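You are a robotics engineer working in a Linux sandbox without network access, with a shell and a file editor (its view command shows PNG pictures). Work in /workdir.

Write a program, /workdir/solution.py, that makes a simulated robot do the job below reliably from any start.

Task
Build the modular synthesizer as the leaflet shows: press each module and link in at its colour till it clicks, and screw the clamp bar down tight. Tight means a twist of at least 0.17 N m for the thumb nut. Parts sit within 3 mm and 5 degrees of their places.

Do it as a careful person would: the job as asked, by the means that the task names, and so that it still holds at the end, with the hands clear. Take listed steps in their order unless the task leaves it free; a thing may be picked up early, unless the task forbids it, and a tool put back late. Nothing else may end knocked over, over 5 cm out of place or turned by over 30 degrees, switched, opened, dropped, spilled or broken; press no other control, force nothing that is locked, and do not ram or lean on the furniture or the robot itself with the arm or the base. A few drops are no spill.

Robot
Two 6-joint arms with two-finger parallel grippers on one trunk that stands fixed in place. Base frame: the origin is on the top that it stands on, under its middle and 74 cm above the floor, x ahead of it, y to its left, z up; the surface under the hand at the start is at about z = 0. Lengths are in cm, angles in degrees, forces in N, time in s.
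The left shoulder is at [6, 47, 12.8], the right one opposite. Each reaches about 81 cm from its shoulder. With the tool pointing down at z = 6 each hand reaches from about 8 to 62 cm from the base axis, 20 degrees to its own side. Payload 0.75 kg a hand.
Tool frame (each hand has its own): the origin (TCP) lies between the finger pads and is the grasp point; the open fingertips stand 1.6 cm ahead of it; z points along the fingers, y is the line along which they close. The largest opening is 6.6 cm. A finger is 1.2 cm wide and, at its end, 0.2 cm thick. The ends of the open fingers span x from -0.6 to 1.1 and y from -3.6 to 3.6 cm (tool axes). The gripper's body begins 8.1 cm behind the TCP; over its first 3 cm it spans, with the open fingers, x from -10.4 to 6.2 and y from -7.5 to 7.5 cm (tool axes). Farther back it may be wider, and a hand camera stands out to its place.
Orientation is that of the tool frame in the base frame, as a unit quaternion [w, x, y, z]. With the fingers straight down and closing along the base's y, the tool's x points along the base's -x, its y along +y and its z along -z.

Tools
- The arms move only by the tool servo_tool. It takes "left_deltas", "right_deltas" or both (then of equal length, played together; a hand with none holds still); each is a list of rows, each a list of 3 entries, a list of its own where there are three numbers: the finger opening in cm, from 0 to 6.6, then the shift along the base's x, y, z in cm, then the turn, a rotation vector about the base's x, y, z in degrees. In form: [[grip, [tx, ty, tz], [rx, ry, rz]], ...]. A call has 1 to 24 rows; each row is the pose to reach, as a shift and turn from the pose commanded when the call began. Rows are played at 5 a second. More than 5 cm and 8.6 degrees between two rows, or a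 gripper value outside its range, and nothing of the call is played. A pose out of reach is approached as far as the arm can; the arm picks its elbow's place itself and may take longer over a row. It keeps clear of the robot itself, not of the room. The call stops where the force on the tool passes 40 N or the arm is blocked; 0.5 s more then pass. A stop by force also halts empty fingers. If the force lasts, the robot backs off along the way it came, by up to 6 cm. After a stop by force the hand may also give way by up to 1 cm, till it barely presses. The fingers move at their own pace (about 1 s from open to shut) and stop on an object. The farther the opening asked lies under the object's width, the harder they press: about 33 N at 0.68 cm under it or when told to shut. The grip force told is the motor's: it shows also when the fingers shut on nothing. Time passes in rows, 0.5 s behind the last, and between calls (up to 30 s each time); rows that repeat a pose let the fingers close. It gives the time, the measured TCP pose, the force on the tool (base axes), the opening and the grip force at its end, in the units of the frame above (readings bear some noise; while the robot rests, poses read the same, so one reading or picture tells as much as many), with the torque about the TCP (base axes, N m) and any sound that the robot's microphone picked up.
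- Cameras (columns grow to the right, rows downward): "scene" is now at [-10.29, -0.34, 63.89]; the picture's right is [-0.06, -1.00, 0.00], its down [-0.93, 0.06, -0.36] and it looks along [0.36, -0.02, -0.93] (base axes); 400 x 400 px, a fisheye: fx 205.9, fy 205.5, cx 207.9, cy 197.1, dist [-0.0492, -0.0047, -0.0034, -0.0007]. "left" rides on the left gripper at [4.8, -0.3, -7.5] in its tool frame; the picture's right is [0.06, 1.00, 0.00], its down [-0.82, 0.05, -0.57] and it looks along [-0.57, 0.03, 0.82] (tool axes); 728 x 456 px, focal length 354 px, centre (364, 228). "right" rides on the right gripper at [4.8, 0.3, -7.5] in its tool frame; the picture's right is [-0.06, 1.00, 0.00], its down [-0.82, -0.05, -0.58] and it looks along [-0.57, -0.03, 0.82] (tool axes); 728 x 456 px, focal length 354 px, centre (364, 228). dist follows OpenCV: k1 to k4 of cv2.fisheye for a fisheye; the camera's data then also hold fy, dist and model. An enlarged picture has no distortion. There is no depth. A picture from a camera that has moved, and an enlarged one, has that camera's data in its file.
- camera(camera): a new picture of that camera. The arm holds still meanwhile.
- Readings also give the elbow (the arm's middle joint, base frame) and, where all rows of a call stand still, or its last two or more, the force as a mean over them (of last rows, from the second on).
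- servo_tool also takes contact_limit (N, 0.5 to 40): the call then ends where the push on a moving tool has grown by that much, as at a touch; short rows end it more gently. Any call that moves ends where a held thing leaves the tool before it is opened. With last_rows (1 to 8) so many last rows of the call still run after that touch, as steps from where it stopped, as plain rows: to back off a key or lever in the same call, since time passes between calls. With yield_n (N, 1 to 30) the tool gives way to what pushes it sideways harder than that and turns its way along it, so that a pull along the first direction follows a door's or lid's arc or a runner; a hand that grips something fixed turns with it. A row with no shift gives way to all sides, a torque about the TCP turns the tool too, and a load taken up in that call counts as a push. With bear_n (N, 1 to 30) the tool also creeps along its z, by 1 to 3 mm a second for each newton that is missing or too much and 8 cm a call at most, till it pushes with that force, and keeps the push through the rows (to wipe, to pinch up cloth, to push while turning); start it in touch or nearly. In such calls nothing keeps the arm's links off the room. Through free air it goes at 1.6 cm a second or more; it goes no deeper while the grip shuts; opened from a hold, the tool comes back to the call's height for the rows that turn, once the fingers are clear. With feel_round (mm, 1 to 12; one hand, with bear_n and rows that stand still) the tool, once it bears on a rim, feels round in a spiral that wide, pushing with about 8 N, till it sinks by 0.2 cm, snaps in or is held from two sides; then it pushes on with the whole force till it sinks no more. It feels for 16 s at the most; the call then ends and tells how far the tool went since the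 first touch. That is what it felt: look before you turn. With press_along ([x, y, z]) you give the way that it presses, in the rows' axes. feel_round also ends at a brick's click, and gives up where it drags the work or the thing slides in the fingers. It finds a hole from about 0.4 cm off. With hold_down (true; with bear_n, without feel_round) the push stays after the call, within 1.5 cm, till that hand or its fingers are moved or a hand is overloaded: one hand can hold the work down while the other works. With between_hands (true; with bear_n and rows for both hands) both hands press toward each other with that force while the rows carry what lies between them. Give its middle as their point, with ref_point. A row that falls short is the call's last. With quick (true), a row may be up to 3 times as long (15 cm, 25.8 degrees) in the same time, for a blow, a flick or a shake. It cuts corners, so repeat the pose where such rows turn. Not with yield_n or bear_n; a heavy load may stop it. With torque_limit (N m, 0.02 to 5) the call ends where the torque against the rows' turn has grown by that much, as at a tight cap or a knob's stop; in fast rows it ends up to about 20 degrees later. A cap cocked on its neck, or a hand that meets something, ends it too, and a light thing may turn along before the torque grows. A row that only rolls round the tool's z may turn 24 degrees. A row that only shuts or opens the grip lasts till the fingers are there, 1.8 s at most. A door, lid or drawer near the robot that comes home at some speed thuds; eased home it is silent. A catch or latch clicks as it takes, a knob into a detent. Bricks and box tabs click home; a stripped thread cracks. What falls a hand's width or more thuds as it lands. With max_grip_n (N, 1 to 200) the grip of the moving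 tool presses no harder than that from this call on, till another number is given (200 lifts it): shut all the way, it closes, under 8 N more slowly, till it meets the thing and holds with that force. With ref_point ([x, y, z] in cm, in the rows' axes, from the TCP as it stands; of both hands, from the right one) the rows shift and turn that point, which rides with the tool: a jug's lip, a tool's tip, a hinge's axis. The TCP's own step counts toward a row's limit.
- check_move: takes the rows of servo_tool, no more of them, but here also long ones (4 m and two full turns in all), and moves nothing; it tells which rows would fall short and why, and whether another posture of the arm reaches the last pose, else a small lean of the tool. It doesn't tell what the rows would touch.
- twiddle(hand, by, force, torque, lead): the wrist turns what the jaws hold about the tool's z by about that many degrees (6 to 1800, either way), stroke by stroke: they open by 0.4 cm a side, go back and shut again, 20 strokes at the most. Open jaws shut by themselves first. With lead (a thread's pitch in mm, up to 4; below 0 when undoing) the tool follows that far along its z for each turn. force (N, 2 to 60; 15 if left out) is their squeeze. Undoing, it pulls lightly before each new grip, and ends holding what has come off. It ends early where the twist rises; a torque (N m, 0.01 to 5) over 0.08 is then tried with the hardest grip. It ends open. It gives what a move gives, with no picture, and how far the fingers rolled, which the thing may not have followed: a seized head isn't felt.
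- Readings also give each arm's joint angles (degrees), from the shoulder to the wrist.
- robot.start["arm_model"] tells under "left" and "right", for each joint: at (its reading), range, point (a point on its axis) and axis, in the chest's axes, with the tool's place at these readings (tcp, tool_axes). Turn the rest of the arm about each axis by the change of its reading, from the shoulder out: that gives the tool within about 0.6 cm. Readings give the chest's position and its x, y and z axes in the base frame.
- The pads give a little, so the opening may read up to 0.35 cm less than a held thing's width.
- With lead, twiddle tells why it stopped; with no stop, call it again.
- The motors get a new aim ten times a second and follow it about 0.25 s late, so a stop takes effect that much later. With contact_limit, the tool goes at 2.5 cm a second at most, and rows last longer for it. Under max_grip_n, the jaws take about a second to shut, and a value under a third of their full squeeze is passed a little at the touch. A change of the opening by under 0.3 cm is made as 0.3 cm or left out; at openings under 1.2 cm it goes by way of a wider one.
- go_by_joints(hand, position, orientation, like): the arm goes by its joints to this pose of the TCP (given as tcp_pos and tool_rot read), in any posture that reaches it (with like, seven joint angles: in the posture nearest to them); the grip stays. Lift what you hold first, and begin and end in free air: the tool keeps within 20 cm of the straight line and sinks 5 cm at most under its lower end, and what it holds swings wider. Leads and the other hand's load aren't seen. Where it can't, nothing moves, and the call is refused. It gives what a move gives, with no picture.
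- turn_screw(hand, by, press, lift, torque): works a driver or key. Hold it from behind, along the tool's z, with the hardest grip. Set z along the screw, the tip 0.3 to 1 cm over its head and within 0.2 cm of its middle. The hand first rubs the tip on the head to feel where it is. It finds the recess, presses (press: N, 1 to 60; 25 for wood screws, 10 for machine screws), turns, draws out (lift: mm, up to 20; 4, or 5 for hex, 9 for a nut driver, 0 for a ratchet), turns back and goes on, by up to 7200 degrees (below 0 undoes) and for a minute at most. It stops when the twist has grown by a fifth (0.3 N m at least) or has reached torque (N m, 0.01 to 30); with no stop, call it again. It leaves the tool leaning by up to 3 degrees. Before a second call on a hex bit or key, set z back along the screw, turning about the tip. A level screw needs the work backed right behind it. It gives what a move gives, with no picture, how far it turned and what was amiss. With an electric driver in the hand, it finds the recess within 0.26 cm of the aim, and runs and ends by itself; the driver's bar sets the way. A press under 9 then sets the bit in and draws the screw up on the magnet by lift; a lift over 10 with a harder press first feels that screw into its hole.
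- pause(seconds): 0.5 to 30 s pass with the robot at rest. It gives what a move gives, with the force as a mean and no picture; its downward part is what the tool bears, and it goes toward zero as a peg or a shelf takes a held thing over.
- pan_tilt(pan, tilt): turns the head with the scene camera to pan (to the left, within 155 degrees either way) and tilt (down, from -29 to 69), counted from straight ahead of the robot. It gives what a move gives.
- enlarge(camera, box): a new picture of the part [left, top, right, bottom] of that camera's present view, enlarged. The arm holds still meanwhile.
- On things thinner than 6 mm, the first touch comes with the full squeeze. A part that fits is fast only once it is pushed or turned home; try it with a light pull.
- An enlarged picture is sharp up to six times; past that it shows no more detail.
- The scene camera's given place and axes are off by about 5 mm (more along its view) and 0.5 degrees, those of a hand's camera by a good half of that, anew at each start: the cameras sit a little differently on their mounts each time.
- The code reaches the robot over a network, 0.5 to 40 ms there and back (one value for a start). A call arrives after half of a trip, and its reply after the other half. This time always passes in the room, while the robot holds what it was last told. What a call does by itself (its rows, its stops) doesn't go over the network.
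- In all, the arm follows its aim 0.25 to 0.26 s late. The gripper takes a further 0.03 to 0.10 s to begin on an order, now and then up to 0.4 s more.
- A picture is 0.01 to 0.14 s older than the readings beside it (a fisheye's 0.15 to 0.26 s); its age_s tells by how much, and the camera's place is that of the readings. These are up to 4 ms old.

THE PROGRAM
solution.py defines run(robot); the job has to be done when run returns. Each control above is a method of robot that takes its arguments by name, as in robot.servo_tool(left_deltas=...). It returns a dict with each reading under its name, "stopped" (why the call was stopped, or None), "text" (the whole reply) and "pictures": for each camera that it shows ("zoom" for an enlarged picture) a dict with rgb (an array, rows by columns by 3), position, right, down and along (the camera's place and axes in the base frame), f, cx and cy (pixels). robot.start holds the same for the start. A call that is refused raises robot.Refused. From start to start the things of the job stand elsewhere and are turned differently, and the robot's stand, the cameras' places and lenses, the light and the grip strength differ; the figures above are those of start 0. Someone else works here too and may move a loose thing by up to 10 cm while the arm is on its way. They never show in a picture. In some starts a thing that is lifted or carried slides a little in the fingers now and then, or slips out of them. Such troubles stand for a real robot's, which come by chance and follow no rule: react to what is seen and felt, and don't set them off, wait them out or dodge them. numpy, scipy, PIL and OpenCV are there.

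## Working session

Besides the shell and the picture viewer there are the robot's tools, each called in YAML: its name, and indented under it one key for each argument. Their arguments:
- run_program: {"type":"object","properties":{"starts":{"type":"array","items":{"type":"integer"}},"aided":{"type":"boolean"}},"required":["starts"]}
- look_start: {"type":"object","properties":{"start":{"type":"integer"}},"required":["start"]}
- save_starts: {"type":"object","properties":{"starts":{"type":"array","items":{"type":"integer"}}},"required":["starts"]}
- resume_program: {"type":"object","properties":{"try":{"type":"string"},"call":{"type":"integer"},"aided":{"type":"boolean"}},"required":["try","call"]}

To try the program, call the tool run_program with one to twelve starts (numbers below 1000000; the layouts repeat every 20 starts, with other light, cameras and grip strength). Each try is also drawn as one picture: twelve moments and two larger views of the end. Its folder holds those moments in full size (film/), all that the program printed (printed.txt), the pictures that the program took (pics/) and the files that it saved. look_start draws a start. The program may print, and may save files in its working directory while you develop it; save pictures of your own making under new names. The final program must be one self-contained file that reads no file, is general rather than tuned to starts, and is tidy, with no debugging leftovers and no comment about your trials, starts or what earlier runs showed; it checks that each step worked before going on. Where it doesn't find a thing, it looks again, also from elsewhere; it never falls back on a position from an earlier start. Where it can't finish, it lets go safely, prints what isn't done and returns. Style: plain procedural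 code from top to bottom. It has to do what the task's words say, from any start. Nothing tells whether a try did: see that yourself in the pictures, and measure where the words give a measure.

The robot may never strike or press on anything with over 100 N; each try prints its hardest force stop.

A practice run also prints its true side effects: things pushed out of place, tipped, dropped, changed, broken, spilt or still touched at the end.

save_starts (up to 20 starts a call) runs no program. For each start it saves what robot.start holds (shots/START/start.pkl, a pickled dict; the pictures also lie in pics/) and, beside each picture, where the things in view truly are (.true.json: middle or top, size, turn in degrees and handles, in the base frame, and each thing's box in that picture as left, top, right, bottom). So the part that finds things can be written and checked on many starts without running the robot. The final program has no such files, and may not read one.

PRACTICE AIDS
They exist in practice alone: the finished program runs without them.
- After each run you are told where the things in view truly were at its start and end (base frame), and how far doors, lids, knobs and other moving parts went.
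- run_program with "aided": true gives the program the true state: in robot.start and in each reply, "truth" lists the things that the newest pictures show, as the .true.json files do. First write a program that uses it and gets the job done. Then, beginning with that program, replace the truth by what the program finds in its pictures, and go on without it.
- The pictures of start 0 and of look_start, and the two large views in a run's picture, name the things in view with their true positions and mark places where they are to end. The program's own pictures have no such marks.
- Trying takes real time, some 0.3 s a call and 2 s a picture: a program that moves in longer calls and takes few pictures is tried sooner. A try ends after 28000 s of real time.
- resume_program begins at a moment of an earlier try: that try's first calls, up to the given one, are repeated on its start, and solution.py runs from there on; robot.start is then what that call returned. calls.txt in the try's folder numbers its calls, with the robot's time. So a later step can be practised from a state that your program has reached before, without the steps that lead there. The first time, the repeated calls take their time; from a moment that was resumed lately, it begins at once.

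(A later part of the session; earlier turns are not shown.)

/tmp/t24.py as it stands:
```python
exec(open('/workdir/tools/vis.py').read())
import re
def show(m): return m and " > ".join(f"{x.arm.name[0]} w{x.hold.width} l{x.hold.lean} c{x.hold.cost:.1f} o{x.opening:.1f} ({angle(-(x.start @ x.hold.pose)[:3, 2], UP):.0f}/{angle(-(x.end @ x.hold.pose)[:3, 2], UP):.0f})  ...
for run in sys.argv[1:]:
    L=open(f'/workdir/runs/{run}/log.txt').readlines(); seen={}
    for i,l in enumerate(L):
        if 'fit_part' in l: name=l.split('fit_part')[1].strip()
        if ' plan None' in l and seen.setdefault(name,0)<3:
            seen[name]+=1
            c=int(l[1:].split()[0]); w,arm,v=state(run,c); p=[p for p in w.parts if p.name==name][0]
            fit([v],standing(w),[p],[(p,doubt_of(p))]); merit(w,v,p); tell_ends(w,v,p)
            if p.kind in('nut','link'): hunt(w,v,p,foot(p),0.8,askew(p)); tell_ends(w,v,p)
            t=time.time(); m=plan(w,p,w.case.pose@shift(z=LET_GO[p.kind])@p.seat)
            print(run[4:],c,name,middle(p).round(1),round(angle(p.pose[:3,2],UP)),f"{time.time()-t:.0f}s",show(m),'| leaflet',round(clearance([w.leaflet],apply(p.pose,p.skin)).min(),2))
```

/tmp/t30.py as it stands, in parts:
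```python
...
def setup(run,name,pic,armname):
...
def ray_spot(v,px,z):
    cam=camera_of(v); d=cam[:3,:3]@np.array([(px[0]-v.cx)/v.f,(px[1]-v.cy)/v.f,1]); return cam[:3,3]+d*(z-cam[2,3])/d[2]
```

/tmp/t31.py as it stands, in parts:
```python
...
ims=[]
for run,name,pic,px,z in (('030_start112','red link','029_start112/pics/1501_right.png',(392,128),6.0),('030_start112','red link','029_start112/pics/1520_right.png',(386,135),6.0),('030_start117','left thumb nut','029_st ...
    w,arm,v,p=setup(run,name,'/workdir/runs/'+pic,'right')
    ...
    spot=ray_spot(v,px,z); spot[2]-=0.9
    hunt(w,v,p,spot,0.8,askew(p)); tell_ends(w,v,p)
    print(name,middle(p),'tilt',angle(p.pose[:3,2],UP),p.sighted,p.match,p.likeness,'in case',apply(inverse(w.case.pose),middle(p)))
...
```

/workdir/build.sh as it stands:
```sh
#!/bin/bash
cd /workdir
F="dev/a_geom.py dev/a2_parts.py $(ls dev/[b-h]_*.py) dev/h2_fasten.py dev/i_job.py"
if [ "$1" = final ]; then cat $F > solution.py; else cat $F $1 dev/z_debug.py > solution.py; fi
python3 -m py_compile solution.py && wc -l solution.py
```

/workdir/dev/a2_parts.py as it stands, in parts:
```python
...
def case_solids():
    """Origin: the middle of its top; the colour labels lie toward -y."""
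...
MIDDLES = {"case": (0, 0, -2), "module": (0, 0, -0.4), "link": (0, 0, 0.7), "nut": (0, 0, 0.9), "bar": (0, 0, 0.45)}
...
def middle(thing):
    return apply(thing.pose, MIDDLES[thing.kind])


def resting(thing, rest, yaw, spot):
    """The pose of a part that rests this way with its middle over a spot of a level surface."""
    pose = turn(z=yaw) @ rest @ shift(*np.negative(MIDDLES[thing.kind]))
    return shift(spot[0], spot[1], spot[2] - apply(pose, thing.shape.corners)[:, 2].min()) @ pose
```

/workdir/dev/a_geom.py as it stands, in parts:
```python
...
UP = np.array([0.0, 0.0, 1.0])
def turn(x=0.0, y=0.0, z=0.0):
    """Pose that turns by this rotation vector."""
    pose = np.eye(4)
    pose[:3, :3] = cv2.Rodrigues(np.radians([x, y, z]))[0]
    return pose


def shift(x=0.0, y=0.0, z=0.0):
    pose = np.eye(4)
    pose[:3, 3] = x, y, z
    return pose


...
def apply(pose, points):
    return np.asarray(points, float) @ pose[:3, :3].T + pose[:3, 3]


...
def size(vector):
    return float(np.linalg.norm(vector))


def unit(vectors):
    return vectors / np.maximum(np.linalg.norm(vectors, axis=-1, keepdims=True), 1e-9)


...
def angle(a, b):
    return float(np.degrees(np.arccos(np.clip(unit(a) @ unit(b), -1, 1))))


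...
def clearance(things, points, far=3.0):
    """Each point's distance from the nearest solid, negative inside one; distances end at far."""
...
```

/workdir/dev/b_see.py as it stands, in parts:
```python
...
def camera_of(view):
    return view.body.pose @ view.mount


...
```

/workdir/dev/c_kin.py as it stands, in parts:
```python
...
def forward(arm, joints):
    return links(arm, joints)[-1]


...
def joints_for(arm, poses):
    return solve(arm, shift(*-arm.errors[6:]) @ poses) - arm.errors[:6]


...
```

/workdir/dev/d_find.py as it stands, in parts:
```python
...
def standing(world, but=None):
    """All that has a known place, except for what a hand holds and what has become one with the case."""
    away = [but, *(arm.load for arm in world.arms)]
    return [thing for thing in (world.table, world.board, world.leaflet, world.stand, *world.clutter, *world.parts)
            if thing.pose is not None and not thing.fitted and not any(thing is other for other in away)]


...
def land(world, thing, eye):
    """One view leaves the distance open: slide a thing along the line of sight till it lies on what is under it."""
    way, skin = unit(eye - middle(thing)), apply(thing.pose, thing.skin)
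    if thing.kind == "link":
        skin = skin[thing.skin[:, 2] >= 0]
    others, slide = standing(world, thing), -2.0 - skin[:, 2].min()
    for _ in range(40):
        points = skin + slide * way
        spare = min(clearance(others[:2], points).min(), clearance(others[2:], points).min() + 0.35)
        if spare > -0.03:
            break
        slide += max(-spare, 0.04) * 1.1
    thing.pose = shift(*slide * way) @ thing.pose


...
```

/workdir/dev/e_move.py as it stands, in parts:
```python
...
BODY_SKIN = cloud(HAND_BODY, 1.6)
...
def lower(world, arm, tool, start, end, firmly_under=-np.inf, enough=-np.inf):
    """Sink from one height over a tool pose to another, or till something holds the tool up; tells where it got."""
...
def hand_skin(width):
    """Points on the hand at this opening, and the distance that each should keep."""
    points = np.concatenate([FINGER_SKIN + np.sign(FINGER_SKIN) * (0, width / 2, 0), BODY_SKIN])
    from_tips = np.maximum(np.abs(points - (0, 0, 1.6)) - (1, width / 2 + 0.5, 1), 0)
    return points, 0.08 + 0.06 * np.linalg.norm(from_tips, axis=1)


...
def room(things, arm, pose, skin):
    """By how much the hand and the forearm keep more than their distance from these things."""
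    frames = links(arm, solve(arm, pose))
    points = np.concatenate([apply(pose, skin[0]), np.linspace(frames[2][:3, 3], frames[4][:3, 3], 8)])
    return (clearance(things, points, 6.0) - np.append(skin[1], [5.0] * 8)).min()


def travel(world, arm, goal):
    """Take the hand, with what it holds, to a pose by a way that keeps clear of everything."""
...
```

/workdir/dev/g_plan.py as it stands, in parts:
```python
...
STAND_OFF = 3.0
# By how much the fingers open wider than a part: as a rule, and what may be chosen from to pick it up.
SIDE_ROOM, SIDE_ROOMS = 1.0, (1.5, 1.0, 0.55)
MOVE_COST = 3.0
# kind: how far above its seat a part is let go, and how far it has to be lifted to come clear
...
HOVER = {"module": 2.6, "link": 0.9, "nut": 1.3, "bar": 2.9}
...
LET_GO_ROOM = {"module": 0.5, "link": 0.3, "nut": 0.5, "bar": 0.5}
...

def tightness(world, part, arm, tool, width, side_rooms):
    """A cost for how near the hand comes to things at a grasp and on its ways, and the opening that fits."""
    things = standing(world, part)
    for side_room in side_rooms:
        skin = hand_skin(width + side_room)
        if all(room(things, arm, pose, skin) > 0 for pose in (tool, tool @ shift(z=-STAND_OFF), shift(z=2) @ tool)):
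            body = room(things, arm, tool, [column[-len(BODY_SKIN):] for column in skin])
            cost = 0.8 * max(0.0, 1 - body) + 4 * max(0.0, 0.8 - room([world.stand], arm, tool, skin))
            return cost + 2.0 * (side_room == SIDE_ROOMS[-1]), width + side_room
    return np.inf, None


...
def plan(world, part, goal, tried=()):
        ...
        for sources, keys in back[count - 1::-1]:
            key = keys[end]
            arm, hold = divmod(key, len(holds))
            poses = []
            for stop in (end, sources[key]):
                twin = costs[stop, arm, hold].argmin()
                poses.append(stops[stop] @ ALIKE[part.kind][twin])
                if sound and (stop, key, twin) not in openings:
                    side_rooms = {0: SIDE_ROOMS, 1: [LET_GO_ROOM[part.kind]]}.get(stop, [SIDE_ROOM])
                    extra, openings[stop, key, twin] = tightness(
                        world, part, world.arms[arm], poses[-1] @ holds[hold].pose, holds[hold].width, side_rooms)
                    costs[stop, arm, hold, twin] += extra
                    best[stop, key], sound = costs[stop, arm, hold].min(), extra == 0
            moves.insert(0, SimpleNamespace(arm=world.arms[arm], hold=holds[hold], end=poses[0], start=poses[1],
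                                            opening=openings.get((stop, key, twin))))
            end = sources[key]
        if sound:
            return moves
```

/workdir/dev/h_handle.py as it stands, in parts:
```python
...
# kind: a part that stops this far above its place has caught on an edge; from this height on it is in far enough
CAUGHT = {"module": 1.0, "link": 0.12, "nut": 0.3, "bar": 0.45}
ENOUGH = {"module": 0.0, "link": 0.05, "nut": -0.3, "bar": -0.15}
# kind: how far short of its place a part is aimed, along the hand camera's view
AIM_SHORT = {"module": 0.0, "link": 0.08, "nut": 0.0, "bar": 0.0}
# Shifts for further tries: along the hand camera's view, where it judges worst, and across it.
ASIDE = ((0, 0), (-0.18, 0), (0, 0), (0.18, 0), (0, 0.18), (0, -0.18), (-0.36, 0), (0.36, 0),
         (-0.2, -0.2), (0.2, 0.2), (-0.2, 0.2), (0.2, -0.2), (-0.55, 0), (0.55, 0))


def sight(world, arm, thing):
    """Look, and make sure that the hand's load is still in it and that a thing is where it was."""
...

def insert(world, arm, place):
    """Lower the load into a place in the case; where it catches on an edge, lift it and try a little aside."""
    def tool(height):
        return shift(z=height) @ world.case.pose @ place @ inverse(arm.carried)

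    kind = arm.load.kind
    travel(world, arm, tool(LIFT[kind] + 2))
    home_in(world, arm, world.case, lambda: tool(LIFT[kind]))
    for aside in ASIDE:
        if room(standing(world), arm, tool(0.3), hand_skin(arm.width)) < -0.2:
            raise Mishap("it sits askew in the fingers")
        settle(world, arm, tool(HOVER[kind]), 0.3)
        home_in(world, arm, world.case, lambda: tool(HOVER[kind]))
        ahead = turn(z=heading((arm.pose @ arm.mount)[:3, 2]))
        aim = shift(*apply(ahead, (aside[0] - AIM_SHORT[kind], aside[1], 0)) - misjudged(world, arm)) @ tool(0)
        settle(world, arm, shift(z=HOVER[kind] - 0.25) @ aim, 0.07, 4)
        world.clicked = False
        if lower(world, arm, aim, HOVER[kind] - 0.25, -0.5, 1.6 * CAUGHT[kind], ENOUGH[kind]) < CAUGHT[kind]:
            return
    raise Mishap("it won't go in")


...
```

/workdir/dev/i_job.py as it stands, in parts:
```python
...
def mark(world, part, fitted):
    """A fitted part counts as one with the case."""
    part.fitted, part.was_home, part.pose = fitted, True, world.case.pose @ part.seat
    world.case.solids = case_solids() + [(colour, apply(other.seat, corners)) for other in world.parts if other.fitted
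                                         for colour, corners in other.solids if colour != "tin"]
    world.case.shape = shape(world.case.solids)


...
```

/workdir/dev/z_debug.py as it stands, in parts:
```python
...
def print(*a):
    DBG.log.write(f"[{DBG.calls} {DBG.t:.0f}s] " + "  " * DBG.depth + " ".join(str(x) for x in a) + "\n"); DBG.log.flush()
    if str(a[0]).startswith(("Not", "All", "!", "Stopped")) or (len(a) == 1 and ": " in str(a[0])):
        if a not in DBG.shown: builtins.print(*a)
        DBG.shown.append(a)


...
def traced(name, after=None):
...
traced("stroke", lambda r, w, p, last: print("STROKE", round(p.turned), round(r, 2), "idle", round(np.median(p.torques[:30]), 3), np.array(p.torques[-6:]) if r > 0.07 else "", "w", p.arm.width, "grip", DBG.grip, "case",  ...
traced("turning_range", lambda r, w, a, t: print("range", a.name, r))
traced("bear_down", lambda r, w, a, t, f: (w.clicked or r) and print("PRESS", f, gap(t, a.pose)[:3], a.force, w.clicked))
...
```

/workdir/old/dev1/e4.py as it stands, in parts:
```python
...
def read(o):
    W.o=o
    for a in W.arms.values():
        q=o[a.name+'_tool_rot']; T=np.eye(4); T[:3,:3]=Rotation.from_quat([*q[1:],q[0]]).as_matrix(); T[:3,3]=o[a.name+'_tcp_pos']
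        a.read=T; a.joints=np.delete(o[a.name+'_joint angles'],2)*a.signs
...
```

```bash
cd /workdir && sed -i 's/(px\[0\]-v.cx)/(px[0]-v.centre[0])/; s/(px\[1\]-v.cy)/(px[1]-v.centre[1])/' /tmp/t30.py && sed -i '/vars(v)/d' /tmp/t31.py && python3 /tmp/t31.py
```

```text
red link [35.56 -6.82  1.92] tilt 56.960877729100595 0 0.0 0.0 in case [-1.36 -1.61 -3.4 ]
None 1.468238115310669
70
   (np.float64(-0.52), 'case', 'right', 3.0, 48, 1.2, 9)
   (np.float64(-0.54), 'case', 'right', 3.0, 48, 0.9, 9)
   (np.float64(-0.58), 'case', 'right', 3.0, 48, 0.5, 9)
   (np.float64(-0.61), 'case', 'right', 3.0, 48, 0.2, 9)
   (np.float64(-0.64), 'case', 'right', 3.0, 48, 1.2, 9)
   (np.float64(-0.69), 'case', 'right', 1.8, 0, 1.8, 33)
red link [38.36 -8.17  5.29] tilt 82.27135087828255 14 0.7142857142857143 0.9750344753265381 in case [-2.93 -4.3  -0.02]
None 1.1419785022735596
50
   (np.float64(-0.23), 'case', 'right', 1.8, 20, 1.8, 8)
   (np.float64(-0.23), 'case', 'right', 1.8, 20, 1.8, 8)
   (np.float64(-0.3), 'case', 'right', 3.0, 58, 1.2, 33)
   (np.float64(-0.32), 'case', 'right', 3.0, 58, 1.2, 33)
   (np.float64(-0.35), 'case', 'right', 1.8, 20, 1.5, 8)
   (np.float64(-0.35), 'case', 'right', 1.8, 20, 1.5, 8)
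left thumb nut [43.79 -2.6   2.25] tilt 86.44690369416642 53 0.8679245283018868 0.8995072841644287 in case [-4.44 10.56 -3.06]
None 6.394617080688477
245
   (np.float64(-0.37), 'leaflet', 'right', 2.5, 80, 2.0, 6)
   (np.float64(-0.55), 'leaflet', 'right', 2.5, 80, 2.0, 16)
   (np.float64(-0.55), 'leaflet', 'left', 2.5, 80, 2.0, 16)
   (np.float64(-0.55), 'case', 'right', 2.5, 60, 2.0, 26)
   (np.float64(-0.55), 'case', 'left', 2.5, 60, 2.0, 26)
   (np.float64(-0.78), 'case', 'right', 2.5, 60, 2.0, 30)
```

View /workdir/view/a.png

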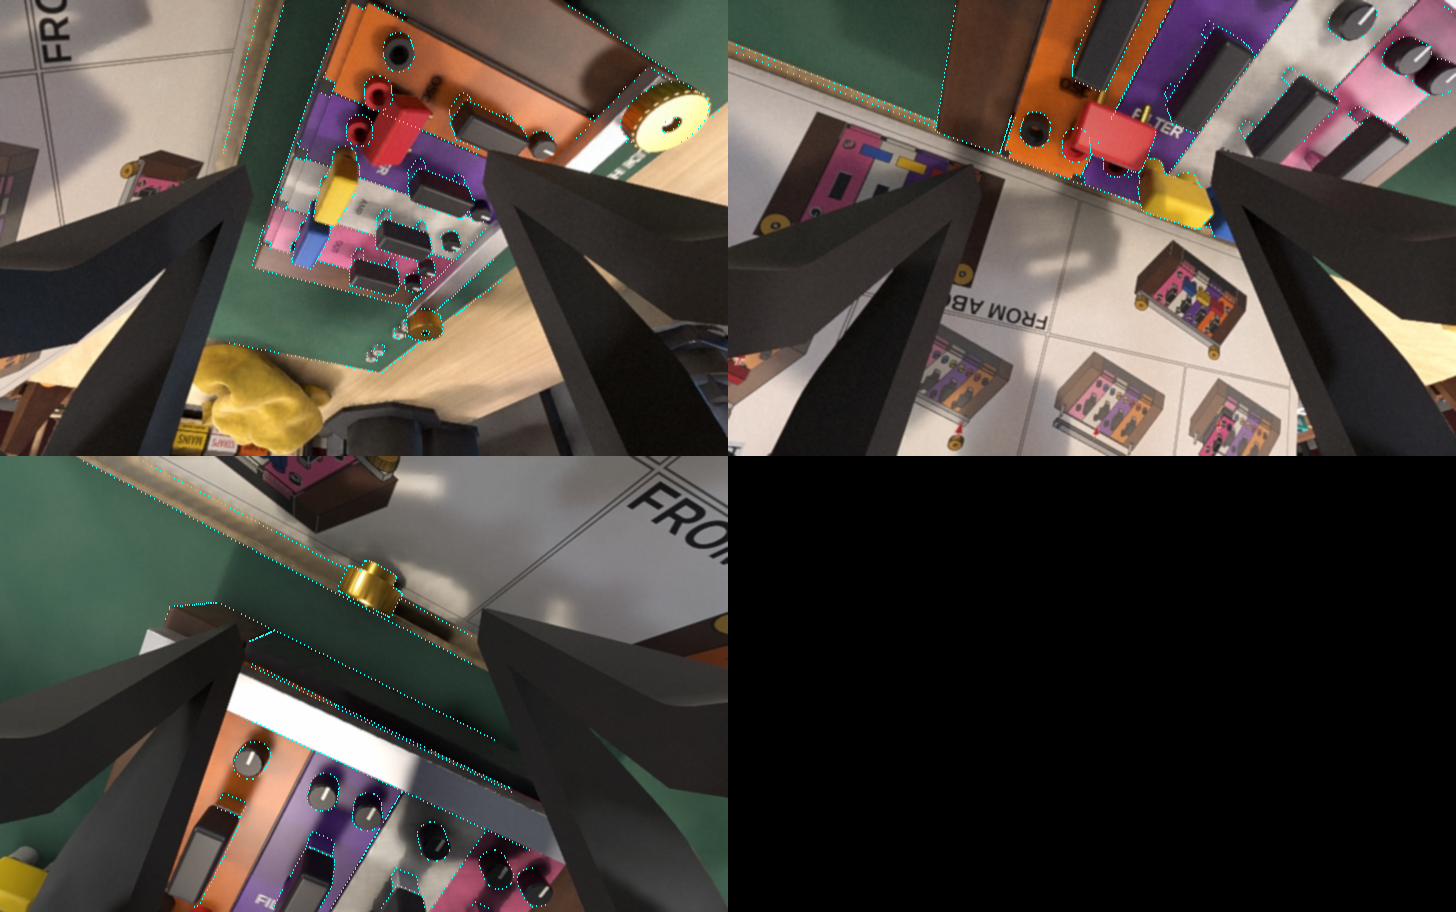

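```bash
cd /workdir && cat dev/d_find.py | sed -n 140,260p
```

```text
def seen_well(thing):
    return thing.sighted >= 10 and thing.match > 0.5 and thing.likeness > 0.4


def look_alikes(world, part):
    """Parts of another kind that have much the same size and colour."""
    return [other for other in world.parts if {part.shape.colours[0], other.shape.colours[0]} == {"brass", "yellow"}]


def foot(part):
    """The spot under a part's middle, at the height of its lowest corner."""
    return np.append(middle(part)[:2], apply(part.pose, part.shape.corners)[:, 2].min())


def mistaken(world, view, part):
    """Whether a look-alike would suit the view better in a part's place."""
    rivals, worth = [SimpleNamespace(**vars(other)) for other in look_alikes(world, part)[:1]], merit(world, view, part)
    spot, known, part.pose = foot(part), part.pose, None
    outdone = any(hunt(world, view, rival, spot, 0.8, RESTS[rival.kind]) > 1.2 * worth for rival in rivals)
    part.pose = known
    return outdone


def spots_of(world, view, part, thorough):
    """Places where patches of a part's colours show that nothing else explains, the likeliest first."""
    others, colours = standing(world, part), [part.shape.colours[0]]
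    free = ~silhouette(view, [t for t in others[2:] if not (thorough and t.kind == "case")], 3)
    free &= ~silhouette(view, [t for t in others if t.kind == "case"], 5, colours[0])
    if part.kind == "case":
        colours += [other.shape.colours[0] for other in world.parts if other.fitted]
    own = (view.layers[[LAYERS[colour] for colour in colours]].max(0) > 0.5) & free
    masks = [own] + [(view.layers[LAYERS["steel"]] > 0.5) & free] * (part.kind == "module")
    eye, (least, height), own_pixels, spots = camera_of(view)[:3, 3], PATCH[part.kind], np.argwhere(own)[:, ::-1], []
    for mask in masks:
        if part.kind == "case":
            mask = cv2.morphologyEx(opened(mask, 7), cv2.MORPH_CLOSE, np.ones((25, 25), np.uint8))
        _, _, stats, centres = cv2.connectedComponentsWithStats(opened(mask, 3))
        rays = to_rays(view, centres[1:])
        for ray, depth, centre, count in zip(rays, cast(others, eye, rays)[0], centres[1:], stats[1:, 4]):
            scale = view.f / depth / (ray @ camera_of(view)[:3, 2]) ** 1.5
            if np.isfinite(depth) and least / (2 if thorough else 1) < count / scale ** 2 < part.span ** 2:
                spot = eye + ray * (depth + height / ray[2]) - height * UP
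                if PLAN_X[0] < spot[0] < PLAN_X[-1] and PLAN_Y[0] < spot[1] < PLAN_Y[-1]:
                    near = (np.linalg.norm(own_pixels - centre, axis=1) < 0.55 * part.span * scale).sum()
                    spots.append((np.sqrt(count * near) / scale ** 2, spot))
    return [spot for weight, spot in sorted(spots, key=lambda entry: -entry[0]) if weight > 0]


def find_part(world, view, part):
    """Search a whole view for a part: first lying as usual, then also askew or on the case."""
    results = [(0.0, None, False)]
    for thorough, rests in ((False, RESTS[part.kind]), (True, askew(part))):
        for spot in spots_of(world, view, part, thorough)[:6]:
            worth = hunt(world, view, part, spot, 0.4 + 0.2 * part.span, rests)
            if part.sighted >= 10 and min(part.match, part.likeness) > 0.38 and not mistaken(world, view, part):
                results.append((worth, part.pose, seen_well(part)))
                if part.match > 0.7 and part.likeness > 0.65:
                    break
        _, part.pose, sure = max(results, key=lambda entry: entry[0])
        if sure:
            break
    return part.pose is not None


def relief(view, nut_pose):
    """How sharply the brightness changes across the top of a nut: that is smooth, unlike the side with the hub."""
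    rings = np.array([lathe(0, 0, (radius, 1.55), sides=36) for radius in np.arange(0.45, 1.06, 0.1)])
    pixels = to_pixels(view, apply(nut_pose, rings)).astype(np.float32)
    bright = cv2.remap(np.log(view.rgb.mean(2) + 10), pixels, None, cv2.INTER_LINEAR)
    return float(np.median(np.abs(np.diff(bright, axis=0)).max(0)))


def tell_ends(world, view, part):
    """Turn a module or nut end for end if its jacks and knobs, or its hub, ask for that; False if they don't show."""
    if part.kind not in END_FOR_END:
        return True
    rival, eye = part.pose @ END_FOR_END[part.kind], camera_of(view)[:3, 3]
    facing = part.pose[:3, 2] @ unit(eye - middle(part))
    if part.kind == "nut" and abs(facing) > 0.5:
        verdict = np.sign(facing) * np.log(0.2 / max(relief(view, part.pose if facing > 0 else rival), 0.02)) / 3
    else:
        verdict = favour(view, standing(world), part, rival)
    if verdict < 0:
        part.pose = rival
        land(world, part, eye)
        fit([view], standing(world), [part], [(part, doubt_of(part))], (5, 3))
    return abs(verdict) > 0.15


def find_board(world, view):
    """Place the board, which also corrects the head camera's pose, and the leaflet that stands behind it."""
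    board, leaflet = world.board, world.leaflet
    found = plan_patches(view, view.layers[LAYERS["green"]] > 0.5, BOARD_TOP, 1.6, 40)
    if not found:
        return False
    centre, sides, yaw = cv2.minAreaRect(np.concatenate(found))
    board.pose = shift(*centre) @ turn(z=(yaw + 90 * (sides[0] < sides[1])) % 180 - 180)
    free = [(board, spreads(2, 0.01, 0.01, 3)), (view.body, spreads(0.4, 0.5, 0.4, 0.4))]
    fit([view], standing(world), [board], free, (14, 8, 4))
    leaflet.pose = board.pose @ shift(y=board.shape.high[1] + leaflet.shape.high[1] + 0.9)
    changes = np.array([shift(*board.pose[:3, 0] * step) for step in np.arange(-20, 20, 0.25)])
    leaflet.pose = changes[rate(view, outline(view, standing(world), [leaflet]), changes).argmax()] @ leaflet.pose
    return board.match > 0.25


def find_clutter(world, view):
    """Large patches on the table that are no part of the kit count as heaps to keep clear of."""
    world.clutter = []
    bare = np.max([view.layers[LAYERS[name]] for name in ("table", "white", "black", "green")], axis=0) > 0.3
    for cells in plan_patches(view, ~bare & ~silhouette(view, standing(world)[1:], 9), 1.5, 2.6, 70):
        hull, centre = cv2.convexHull(cells)[:, 0], cells.mean(0)
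        hull = cv2.approxPolyDP(hull, 0.5, True)[:, 0]
        rings = [np.column_stack([centre + (hull - centre) * part, np.full(len(hull), z)])
                 for part, z in ((1, 0), (0.92, 4), (0.5, 9))]
        world.clutter.append(new_thing("heap", "heap", [("any", np.concatenate(rings))], np.eye(4)))
```

```bash
cd /workdir && sed -i 's/(392,128),6.0/(392,128),6.8/; s/(386,135),6.0/(386,135),6.8/; s/    hunt(w,v,p,spot,0.8,askew(p)); tell_ends(w,v,p)/    print("find",find_part(w,v,p), p.pose is not None and (middle(p),p.sighted,p.match,p.likeness)); hunt(w,v,p,spot,0.8,askew(p)); tell_ends(w,v,p)/' /tmp/t31.py && python3 /tmp/t31.py
```

```text
find False False
red link [35.56 -6.81  1.9 ] tilt 58.91926411535922 0 0.0 0.0 in case [-1.35 -1.62 -3.42]
None 1.5622522830963135
63
   (np.float64(-0.6), 'case', 'right', 3.0, 58, 0.5, 1)
   (np.float64(-0.6), 'case', 'right', 3.0, 58, 0.5, 1)
   (np.float64(-0.63), 'case', 'left', 1.8, 0, 1.8, 31)
   (np.float64(-0.64), 'case', 'left', 1.8, 0, 1.5, 31)
   (np.float64(-0.65), 'case', 'right', 3.0, 90, 0.8, 31)
   (np.float64(-0.65), 'case', 'right', 3.0, 58, 0.9, 1)
find False False
red link [38.23 -8.35  4.91] tilt 73.60393170354747 5 0.6 0.972827136516571 in case [-3.11 -4.17 -0.41]
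None 3.077159881591797
57
   (np.float64(-0.39), 'case', 'right', 1.8, 20, 1.8, 28)
   (np.float64(-0.55), 'case', 'right', 3.0, 110, 0.8, 36)
   (np.float64(-0.55), 'case', 'right', 1.8, 20, 1.8, 28)
   (np.float64(-0.56), 'case', 'right', 1.8, 0, 1.8, 17)
   (np.float64(-0.56), 'case', 'right', 1.8, 0, 1.5, 17)
   (np.float64(-0.57), 'case', 'right', 1.8, 20, 1.5, 28)
find True (array([43.79, -2.6 ,  2.19]), 53, np.float64(0.9056603773584906), 0.899515688419342)
left thumb nut [43.79 -2.6   2.25] tilt 86.44690369416642 53 0.8679245283018868 0.8995072841644287 in case [-4.44 10.56 -3.06]
None 7.592302083969116
245
   (np.float64(-0.37), 'leaflet', 'right', 2.5, 80, 2.0, 6)
   (np.float64(-0.55), 'leaflet', 'right', 2.5, 80, 2.0, 16)
   (np.float64(-0.55), 'leaflet', 'left', 2.5, 80, 2.0, 16)
   (np.float64(-0.55), 'case', 'right', 2.5, 60, 2.0, 26)
   (np.float64(-0.55), 'case', 'left', 2.5, 60, 2.0, 26)
   (np.float64(-0.78), 'case', 'right', 2.5, 60, 2.0, 30)
```

```bash
cd /workdir && grep -n "def clearance" -A22 dev/a_geom.py; grep -n "def cast" -A22 dev/a_geom.py; grep -n "def shape" -A26 dev/a_geom.py; cat > /tmp/t32.py <<'EOF'
exec(open('/tmp/t30.py').read())
w,arm,v,p=setup('030_start112','red link','/workdir/runs/029_start112/pics/1501_right.png','right')
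spot=ray_spot(v,(392,128),6.8); spot[2]-=0.9
p.pose=resting(p,turn(x=40),0,spot); eye=camera_of(v)[:3,3]
way, skin = unit(eye - middle(p)), apply(p.pose, p.skin); skin=skin[p.skin[:,2]>=0]
others=standing(w,p)
for slide in np.arange(-8,2,0.4):
    pts=skin+slide*way; print(round(slide,1), clearance(others[:2],pts).min().round(2), clearance(others[2:],pts).min().round(2))
EOF
python3 /tmp/t32.py
```

```text
137:def clearance(things, points, far=3.0):
138-    """Each point's distance from the nearest solid, negative inside one; distances end at far."""
139-    distances = np.full(len(points), far)
140-    for thing in things:
141-        form, local = thing.shape, (points - thing.pose[:3, 3]) @ thing.pose[:3, :3]
142-        near = np.flatnonzero(((local > form.low - far) & (local < form.high + far)).all(1))
143-        if len(near):
144-            over = form.planes[:, :3] @ local[near].T + form.planes[:, 3:]
145-            distances[near] = np.minimum(distances[near], np.maximum.reduceat(over, form.firsts).min(0))
146-    return distances
147-
148-
149-def cast(things, origin, rays):
150-    """For each unit ray: the distance to the nearest solid, its thing's index and its own."""
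151-    depth = np.full(len(rays), np.inf)
152-    hit_thing, hit_solid = np.full(len(rays), -1), np.full(len(rays), -1)
153-    for index, thing in enumerate(things):
154-        start, ways = apply(inverse(thing.pose), origin), rays @ thing.pose[:3, :3]
155-        to_middle = thing.shape.middles - start
156-        near = (to_middle ** 2).sum(1) - (ways @ to_middle.T) ** 2 < thing.shape.radii ** 2
157-        for solid in np.flatnonzero(near.any(0)):
158-            chosen, faces = np.flatnonzero(near[:, solid]), thing.shape.faces[solid]
159-            slope = ways[chosen] @ faces[:, :3].T
149:def cast(things, origin, rays):
150-    """For each unit ray: the distance to the nearest solid, its thing's index and its own."""
151-    depth = np.full(len(rays), np.inf)
152-    hit_thing, hit_solid = np.full(len(rays), -1), np.full(len(rays), -1)
153-    for index, thing in enumerate(things):
154-        start, ways = apply(inverse(thing.pose), origin), rays @ thing.pose[:3, :3]
155-        to_middle = thing.shape.middles - start
156-        near = (to_middle ** 2).sum(1) - (ways @ to_middle.T) ** 2 < thing.shape.radii ** 2
157-        for solid in np.flatnonzero(near.any(0)):
158-            chosen, faces = np.flatnonzero(near[:, solid]), thing.shape.faces[solid]
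159-            slope = ways[chosen] @ faces[:, :3].T
160-            reach = -(faces[:, :3] @ start + faces[:, 3]) / np.where(np.abs(slope) < 1e-9, 1e-9, slope)
161-            enter = np.where(slope <= -1e-9, reach, -np.inf).max(1)
162-            leave = np.where(slope > -1e-9, reach, np.inf).min(1)
163-            better = (enter < leave) & (enter > 0) & (enter < depth[chosen])
164-            chosen = chosen[better]
165-            depth[chosen], hit_thing[chosen], hit_solid[chosen] = enter[better], index, solid
166-    return depth, hit_thing, hit_solid
167-
102:def shape(solids):
103-    """Faces and edges of a list of (colour, corners)."""
104-    faces, ends, normals, owner, first = [], [], [], [], 0
105-    for index, (_, corners) in enumerate(solids):
106-        hull = ConvexHull(corners)
107-        faces.append(np.unique(hull.equations.round(6), axis=0))
108-        for a, k in itertools.product(range(len(hull.simplices)), range(3)):
109-            b = hull.neighbors[a, k]
110-            if a < b and hull.equations[a, :3] @ hull.equations[b, :3] < 0.99999:
111-                ends.append(first + np.delete(hull.simplices[a], k))
112-                normals.append(hull.equations[[a, b], :3])
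113-                owner.append(index)
114-        first += len(corners)
115-    corners = np.concatenate([c for _, c in solids])
116-    middles = np.array([c.mean(0) for _, c in solids])
117-    radii = np.array([np.linalg.norm(c - c.mean(0), axis=1).max() for _, c in solids])
118-    return SimpleNamespace(colours=[colour for colour, _ in solids], faces=faces, corners=corners, middles=middles,
119-                           radii=radii, ends=np.array(ends), normals=np.array(normals), owner=np.array(owner),
120-                           planes=np.concatenate(faces), firsts=np.cumsum([0] + [len(f) for f in faces[:-1]]),
121-                           low=corners.min(0), high=corners.max(0))
122-
123-
124-def cloud(solids, spacing):
125-    """Points all over the surface of a list of (colour, corners), the outermost corners among them."""
126-    points = []
127-    for _, corners in solids:
128-        for triangle in corners[ConvexHull(corners).simplices]:
-8.0 -0.59 -0.14
-7.6 -0.54 -0.19
-7.2 -0.53 -0.22
-6.8 -0.54 -0.2
-6.4 -0.31 -0.24
-6.0 0.03 -0.19
-5.6 0.37 -0.23
-5.2 0.71 -0.09
-4.8 1.06 0.23
-4.4 1.4 0.51
-4.0 1.74 0.34
-3.6 2.09 0.17
-3.2 2.43 -0.13
-2.8 2.77 -0.14
-2.4 3.0 -0.2
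-2.0 3.0 -0.31
-1.6 3.0 -0.25
-1.2 3.0 -0.35
-0.8 3.0 -0.36
-0.4 3.0 -0.09
0.0 3.0 0.02
0.4 3.0 0.22
0.8 3.0 0.54
1.2 3.0 0.89
1.6 3.0 1.13
```

```bash
cd /workdir && python3 - <<'EOF'
f='dev/i_job.py'; s=open(f).read()
old='''    world.case.solids = case_solids() + [(colour, apply(other.seat, corners)) for other in world.parts if other.fitted
                                         for colour, corners in other.solids if colour != "tin"]
'''
new='''    world.case.solids = case_solids() + [("hidden" if colour == "tin" else colour, apply(other.seat, corners))
                                         for other in world.parts if other.fitted for colour, corners in other.solids]
'''
assert old in s; open(f,'w').write(s.replace(old,new))
EOF
python3 /tmp/t31.py; sed -n 1,226p dev/b_see.py | grep -n "hidden"
```

```text
find True (array([36.96, -8.56,  5.84]), 33, np.float64(0.7272727272727273), 0.972771406173706)
red link [36.95 -8.55  5.81] tilt 58.5581964178083 33 0.7272727272727273 0.9733871817588806 in case [-3.16 -2.93  0.49]
None 1.6096148490905762
68
   (np.float64(-0.18), 'case', 'right', 3.0, 58, 1.2, 1)
   (np.float64(-0.19), 'case', 'right', 3.0, 72, 0.5, 13)
   (np.float64(-0.21), 'case', 'right', 3.0, 72, 0.8, 13)
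   (np.float64(-0.23), 'case', 'right', 3.0, 58, 1.2, 1)
   (np.float64(-0.3), 'case', 'right', 3.0, 58, 0.9, 1)
   (np.float64(-0.3), 'case', 'right', 3.0, 58, 0.5, 1)
find True (array([37.69, -8.54,  5.77]), 19, np.float64(0.7368421052631579), 0.9580040574073792)
red link [37.93 -8.61  5.97] tilt 67.1792961036079 35 0.5714285714285714 0.9796816110610962 in case [-3.36 -3.86  0.65]
None 1.432438611984253
62
   (np.float64(-0.05), 'case', 'right', 3.0, 48, 1.2, 22)
   (np.float64(-0.06), 'case', 'right', 3.0, 48, 1.2, 22)
   (np.float64(-0.19), 'case', 'right', 3.0, 58, 1.2, 15)
   (np.float64(-0.22), 'case', 'right', 3.0, 48, 0.9, 22)
   (np.float64(-0.23), 'case', 'right', 3.0, 48, 0.9, 22)
   (np.float64(-0.23), 'case', 'right', 3.0, 48, 0.5, 22)
find True (array([43.78, -2.61,  2.2 ]), 48, np.float64(0.8958333333333334), 0.8992783427238464)
left thumb nut [43.79 -2.61  2.2 ] tilt 86.46023128340923 53 0.8490566037735849 0.8977110981941223 in case [-4.43 10.56 -3.11]
None 7.515366315841675
235
   (np.float64(-0.4), 'leaflet', 'right', 2.5, 80, 2.0, 7)
   (np.float64(-0.54), 'leaflet', 'right', 2.5, 80, 2.0, 15)
   (np.float64(-0.59), 'leaflet', 'left', 2.5, 80, 2.0, 17)
   (np.float64(-0.62), 'case', 'right', 2.5, 60, 2.0, 26)
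   (np.float64(-0.62), 'case', 'left', 2.5, 60, 2.0, 26)
   (np.float64(-0.76), 'case', 'right', 2.5, 60, 2.0, 31)
14:LAYERS = {name: index for index, name in enumerate([*dict.fromkeys(row[0] for row in COLOURS), "any", "hidden"])}
62:    """Evenly spaced points on the outlines of a thing's solids, hidden ones included."""
129:    keep &= (colour[0] == colour[1]) & (colour[2] == colour[3]) & (colour != LAYERS["hidden"]).all(0)
```

```bash
cd /workdir && grep -n "SIDE_ROOM" dev/*.py && python3 - <<'EOF'
def sub(f,old,new):
    s=open(f).read(); assert s.count(old)==1,(f,old); open(f,'w').write(s.replace(old,new))
sub('dev/d_find.py','''    """One view leaves the distance open: slide a thing along the line of sight till it lies on what is under it."""
    way, skin = unit(eye - middle(thing)), apply(thing.pose, thing.skin)
    if thing.kind == "link":
        skin = skin[thing.skin[:, 2] >= 0]
    others, slide = standing(world, thing), -2.0 - skin[:, 2].min()
''','''    """One view leaves the distance open: slide a thing along the line of sight till it lies on what is under it.

    Holes aren't modelled, so an upright link's pins are left out, and other parts may overlap the case a little.
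    """
    way, skin = unit(eye - middle(thing)), apply(thing.pose, thing.skin)
    if thing.kind == "link" and thing.pose[2, 2] > 0.93:
        skin = skin[thing.skin[:, 2] >= 0]
    others, slide, overlap = standing(world, thing), -2.0 - skin[:, 2].min(), 0.12 if thing.kind == "link" else 0.35
''')
sub('dev/d_find.py','clearance(others[2:], points).min() + 0.35)','clearance(others[2:], points).min() + overlap)')
sub('dev/g_plan.py','''# By how much the fingers open wider than a part: as a rule, and what may be chosen from to pick it up.
SIDE_ROOM, SIDE_ROOMS = 1.0, (1.5, 1.0, 0.55)
''','''SIDE_ROOM = 1.0  # by how much the fingers open wider than a part, as a rule
# Ways to come at a loose part, the roomiest first: that room, the share of the usual distance kept, and a cost.
APPROACHES = ((1.5, 1.0, 0.0), (1.0, 1.0, 0.0), (0.55, 1.0, 2.0), (0.55, 0.25, 12.0))
''')
sub('dev/g_plan.py','''def tightness(world, part, arm, tool, width, side_rooms):''','''def tightness(world, part, arm, tool, width, approaches):''')
sub('dev/g_plan.py','''    for side_room in side_rooms:
        skin = hand_skin(width + side_room)
        if all(room(things, arm, pose, skin) > 0 for pose in (tool, tool @ shift(z=-STAND_OFF), shift(z=2) @ tool)):
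            body = room(things, arm, tool, [column[-len(BODY_SKIN):] for column in skin])
            cost = 0.8 * max(0.0, 1 - body) + 4 * max(0.0, 0.8 - room([world.stand], arm, tool, skin))
            return cost + 2.0 * (side_room == SIDE_ROOMS[-1]), width + side_room
''','''    for side_room, share, cost in approaches:
        points, margins = skin = hand_skin(width + side_room)
        if all(room(things, arm, pose, (points, share * margins)) > 0
               for pose in (tool, tool @ shift(z=-STAND_OFF), shift(z=2) @ tool)):
            body = room(things, arm, tool, [column[-len(BODY_SKIN):] for column in skin])
            cost += 0.8 * max(0.0, 1 - body) + 4 * max(0.0, 0.8 - room([world.stand], arm, tool, skin))
            return cost, width + side_room
''')
sub('dev/g_plan.py','''                    side_rooms = {0: SIDE_ROOMS, 1: [LET_GO_ROOM[part.kind]]}.get(stop, [SIDE_ROOM])
                    extra, openings[stop, key, twin] = tightness(
                        world, part, world.arms[arm], poses[-1] @ holds[hold].pose, holds[hold].width, side_rooms)
''','''                    approaches = [(LET_GO_ROOM[part.kind] if stop == 1 else SIDE_ROOM, 1, 0)] if stop else APPROACHES
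                    extra, openings[stop, key, twin] = tightness(
                        world, part, world.arms[arm], poses[-1] @ holds[hold].pose, holds[hold].width, approaches)
''')
EOF
python3 /tmp/t31.py
```

```text
dev/g_plan.py:7:SIDE_ROOM, SIDE_ROOMS = 1.0, (1.5, 1.0, 0.55)
dev/g_plan.py:108:            return cost + 2.0 * (side_room == SIDE_ROOMS[-1]), width + side_room
dev/g_plan.py:156:                    side_rooms = {0: SIDE_ROOMS, 1: [LET_GO_ROOM[part.kind]]}.get(stop, [SIDE_ROOM])
dev/h2_fasten.py:104:    arm, twists, opening = part.arm, [], part.hold.width + SIDE_ROOM
dev/h_handle.py:78:    things, skin = standing(world), hand_skin(arm.width + SIDE_ROOM)
find True (array([37.1 , -8.81,  6.18]), 36, np.float64(0.7777777777777778), 0.9425228238105774)
red link [37.11 -8.81  6.18] tilt 57.495429717658595 36 0.7777777777777778 0.9432022571563721 in case [-3.42 -3.08  0.86]
r w3.0 l72 c0.5 o3.5 (15/18) t57 to [ 27. -21.   2.] > r w3.0 l48 c0.9 o4.0 (42/48) t90 to [39. -9.  7.] 1.6664314270019531
66
   (np.float64(-0.05), 'case', 'right', 3.0, 72, 0.8, 15)
   (np.float64(-0.09), 'case', 'right', 3.0, 72, 0.5, 15)
   (np.float64(-0.14), 'case', 'right', 3.0, 72, 0.8, 15)
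   (np.float64(-0.14), 'case', 'right', 3.0, 72, 0.2, 15)
   (np.float64(-0.16), 'case', 'right', 3.0, 58, 1.2, 1)
   (np.float64(-0.19), 'case', 'right', 3.0, 72, 0.5, 15)
find True (array([37.33, -8.87,  6.5 ]), 55, np.float64(0.6909090909090909), 0.908882200717926)
red link [37.31 -8.89  6.53] tilt 72.8903546424308 54 0.6666666666666666 0.9085204005241394 in case [-3.63 -3.22  1.21]
r w3.0 l90 c0.5 o4.0 (17/0) t73 to [ 27. -21.   2.] > r w3.0 l48 c0.9 o4.0 (42/48) t90 to [39. -9.  7.] 0.5910124778747559
64
   (np.float64(0.13), 'case', 'right', 3.0, 90, 0.8, 17)
   (np.float64(0.09), 'case', 'right', 3.0, 90, 0.5, 17)
   (np.float64(0.03), 'case', 'right', 3.0, 90, 0.8, 17)
   (np.float64(0.0), 'case', 'right', 3.0, 90, 0.5, 17)
   (np.float64(-0.01), 'case', 'right', 3.0, 90, 0.2, 17)
   (np.float64(-0.1), 'case', 'right', 1.8, 0, 1.8, 17)
find True (array([43.78, -2.61,  2.2 ]), 48, np.float64(0.8958333333333334), 0.8992783427238464)
left thumb nut [43.79 -2.61  2.2 ] tilt 86.46023128340923 53 0.8490566037735849 0.8977110981941223 in case [-4.43 10.56 -3.11]
r w2.5 l80 c2.0 o3.0 (7/10) t86 to [22. -0.  2.] > l w2.5 l35 c0.2 o3.5 (55/35) t90 to [21.  0.  1.] > l w2.5 l0 c0.0 o3.5 (0/0) t0 to [39.  2.  7.] 9.340681552886963
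235
   (np.float64(-0.4), 'leaflet', 'right', 2.5, 80, 2.0, 7)
   (np.float64(-0.54), 'leaflet', 'right', 2.5, 80, 2.0, 15)
   (np.float64(-0.59), 'leaflet', 'left', 2.5, 80, 2.0, 17)
   (np.float64(-0.62), 'case', 'right', 2.5, 60, 2.0, 26)
   (np.float64(-0.62), 'case', 'left', 2.5, 60, 2.0, 26)
   (np.float64(-0.76), 'case', 'right', 2.5, 60, 2.0, 31)
```

```bash
cd /workdir && sed -i 's/(0.55, 0.25, 12.0)/(0.55, 0.25, 20.0)/' dev/g_plan.py && cat > /tmp/lk.py <<'EOF'
import glob,re,sys
rows=[]
for f in sorted(sum([glob.glob(f'/workdir/runs/{p}_*/log.txt') for p in sys.argv[2:]],[])):
    L=open(f).readlines()
    for i,l in enumerate(L):
        m=re.search(r'LOWER (\w+ '+sys.argv[1]+r') (-?[\d.]+) \[(.*)\] F (\S+)',l)
        if not m: continue
        nxt=next((x for x in L[i+1:] if re.search(r'\]\s+(press|screw|recover|set_down|locate) |LOWER|MISHAP',x)),'')
        if ' press ' in nxt or ' screw ' in nxt:
            j=L.index(nxt); out=next((x for x in L[j+1:] if re.search(r'fit_part|MISHAP|All parts|Not done',x)),'')
            rows.append((float(m.group(2)),float(m.group(4)),f.split('/')[3],m.group(1),out.split('MISHAP')[1].strip() if 'MISHAP' in out else ''))
rows.sort(reverse=True); print(len(rows))
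for r in rows[:28]: print(r)
print([r for r in rows[28:] if r[4]])
EOF
python3 /tmp/lk.py link 022 023 024 025 026 027 028 030
```

```text
107
(0.12, 1.0, '023_start33', 'blue link', '')
(0.1, 6.7, '028_start101', 'yellow link', '')
(0.1, 3.1, '028_start109', 'blue link', '')
(0.1, 2.7, '023_start22', 'blue link', '')
(0.1, 1.0, '030_start112', 'blue link', '')
(0.09, 2.0, '022_start18', 'yellow link', '')
(0.09, 0.3, '023_start25', 'blue link', '')
(0.08, 1.1, '023_start22', 'red link', '')
(0.08, 0.7, '023_start28', 'blue link', '')
(0.07, 3.8, '023_start21', 'yellow link', '')
(0.07, 0.5, '023_start33', 'red link', '')
(0.05, 4.4, '022_start7', 'blue link', '')
(0.05, 0.9, '022_start16', 'yellow link', '')
(0.05, -0.6, '028_start102', 'yellow link', '')
(0.04, 3.5, '028_start106', 'blue link', '')
(0.03, 2.8, '028_start105', 'blue link', '')
(0.03, 2.6, '028_start108', 'red link', '')
(0.03, 2.3, '028_start111', 'red link', '')
(0.03, 2.2, '022_start17', 'blue link', '')
(0.03, 1.3, '030_start117', 'yellow link', '')
(0.03, -0.1, '030_start112', 'red link', '')
(0.03, -1.5, '028_start104', 'red link', '')
(0.03, -1.9, '022_start13', 'yellow link', "it didn't click")
(0.01, 2.9, '022_start18', 'blue link', '')
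(0.01, 1.3, '022_start18', 'red link', '')
(0.01, 1.2, '028_start102', 'red link', '')
(0.0, 3.5, '030_start117', 'red link', '')
(-0.0, 3.3, '023_start10', 'yellow link', '')
[]
```

```bash
cd /workdir && cp -r dev old/dev_ctx9 2>/dev/null; python3 - <<'EOF'
def sub(f,old,new):
    s=open(f).read(); assert s.count(old)==1,(f,old); open(f,'w').write(s.replace(old,new))
f='dev/h_handle.py'
sub(f,'''CAUGHT = {"module": 1.0, "link": 0.12, "nut": 0.3, "bar": 0.45}
ENOUGH = {"module": 0.0, "link": 0.05, "nut": -0.3, "bar": -0.15}
''','''CAUGHT = {"module": 1.0, "link": 0.15, "nut": 0.3, "bar": 0.45}
ENOUGH = {"module": 0.0, "link": 0.05, "nut": -0.3, "bar": -0.15}
# Kinds that go in by little more than the error in height: getting this much deeper than in a former try counts, too.
DEEPER = {"link": 0.18, "nut": 0.45}
''')
sub(f,'''ASIDE = ((0, 0), (-0.18, 0), (0, 0), (0.18, 0), (0, 0.18), (0, -0.18), (-0.36, 0), (0.36, 0),
         (-0.2, -0.2), (0.2, 0.2), (-0.2, 0.2), (0.2, -0.2), (-0.55, 0), (0.55, 0))
''','''ASIDE = ((0, 0), (-0.18, 0), (0, 0), (0.18, 0), (0, 0.18), (0, -0.18), (0, 0), (-0.36, 0), (0.36, 0), (0, 0),
         (-0.2, -0.2), (0.2, 0.2), (-0.2, 0.2), (0.2, -0.2), (-0.55, 0), (0.55, 0))
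''')
sub(f,'''def insert(world, arm, place):''','''def looks_in(world, arm, place):
    """Whether the hand's camera shows the load upright at a place in the case, or deeper."""
    sight(world, arm, world.case)
    load, ray = arm.load, unit(middle(arm.load) - (arm.pose @ arm.mount)[:3, 3])
    dues = [apply(world.case.pose @ place @ shift(z=-depth), MIDDLES[load.kind]) for depth in np.linspace(0, 0.4, 5)]
    return min(size(np.cross(middle(load) - due, ray)) for due in dues) < 0.35 and angle(load.pose[:3, 2], UP) < 16


def insert(world, arm, place):''')
sub(f,'''    kind = arm.load.kind
    travel(''','''    kind, levels = arm.load.kind, []
    travel(''')
sub(f,'''        if lower(world, arm, aim, HOVER[kind] - 0.25, -0.5, 1.6 * CAUGHT[kind], ENOUGH[kind]) < CAUGHT[kind]:
            return
''','''        reached = lower(world, arm, aim, HOVER[kind] - 0.25, -0.5, 1.5 * CAUGHT[kind], ENOUGH[kind])
        levels.append(apply(forward(arm, joints_for(arm, shift(z=reached) @ aim)), (0, 0, 1.2))[2])
        deep = reached < CAUGHT[kind] or levels[-1] < max(levels) - DEEPER.get(kind, np.inf)
        if deep and (kind not in DEEPER or world.clicked or looks_in(world, arm, place)):
            return
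''')
sub('dev/z_debug.py','''traced("turning_range"''','''def after_in(r, w, arm, place):
    load, ray = arm.load, unit(middle(arm.load) - (arm.pose @ arm.mount)[:3, 3])
    ms = [size(np.cross(middle(load) - apply(w.case.pose @ place @ shift(z=-d), MIDDLES[load.kind]), ray)) for d in np.linspace(0, 0.4, 5)]
    print("LOOKSIN", load.name, r, f"{min(ms):.2f} d{np.argmin(ms)} tilt {angle(load.pose[:3, 2], UP):.0f}", middle(load) - apply(w.case.pose @ place, MIDDLES[load.kind]), f"{load.sighted}/{load.match:.2f}/{load.likeness:.2f} case {w.case.sighted}/{w.case.match:.2f}")


traced("looks_in", after_in)
traced("turning_range"''')
EOF
grep -n "def apply" -A5 dev/a_geom.py; ./build.sh && python3 /tmp/t24.py 2>&1 | tail -3
```

```text
42:def apply(pose, points):
43-    return np.asarray(points, float) @ pose[:3, :3].T + pose[:3, 3]
44-
45-
46-def gap(start, goal):
47-    """Shift and rotation vector, in base axes, that lead from one pose to another."""
2051 solution.py
```

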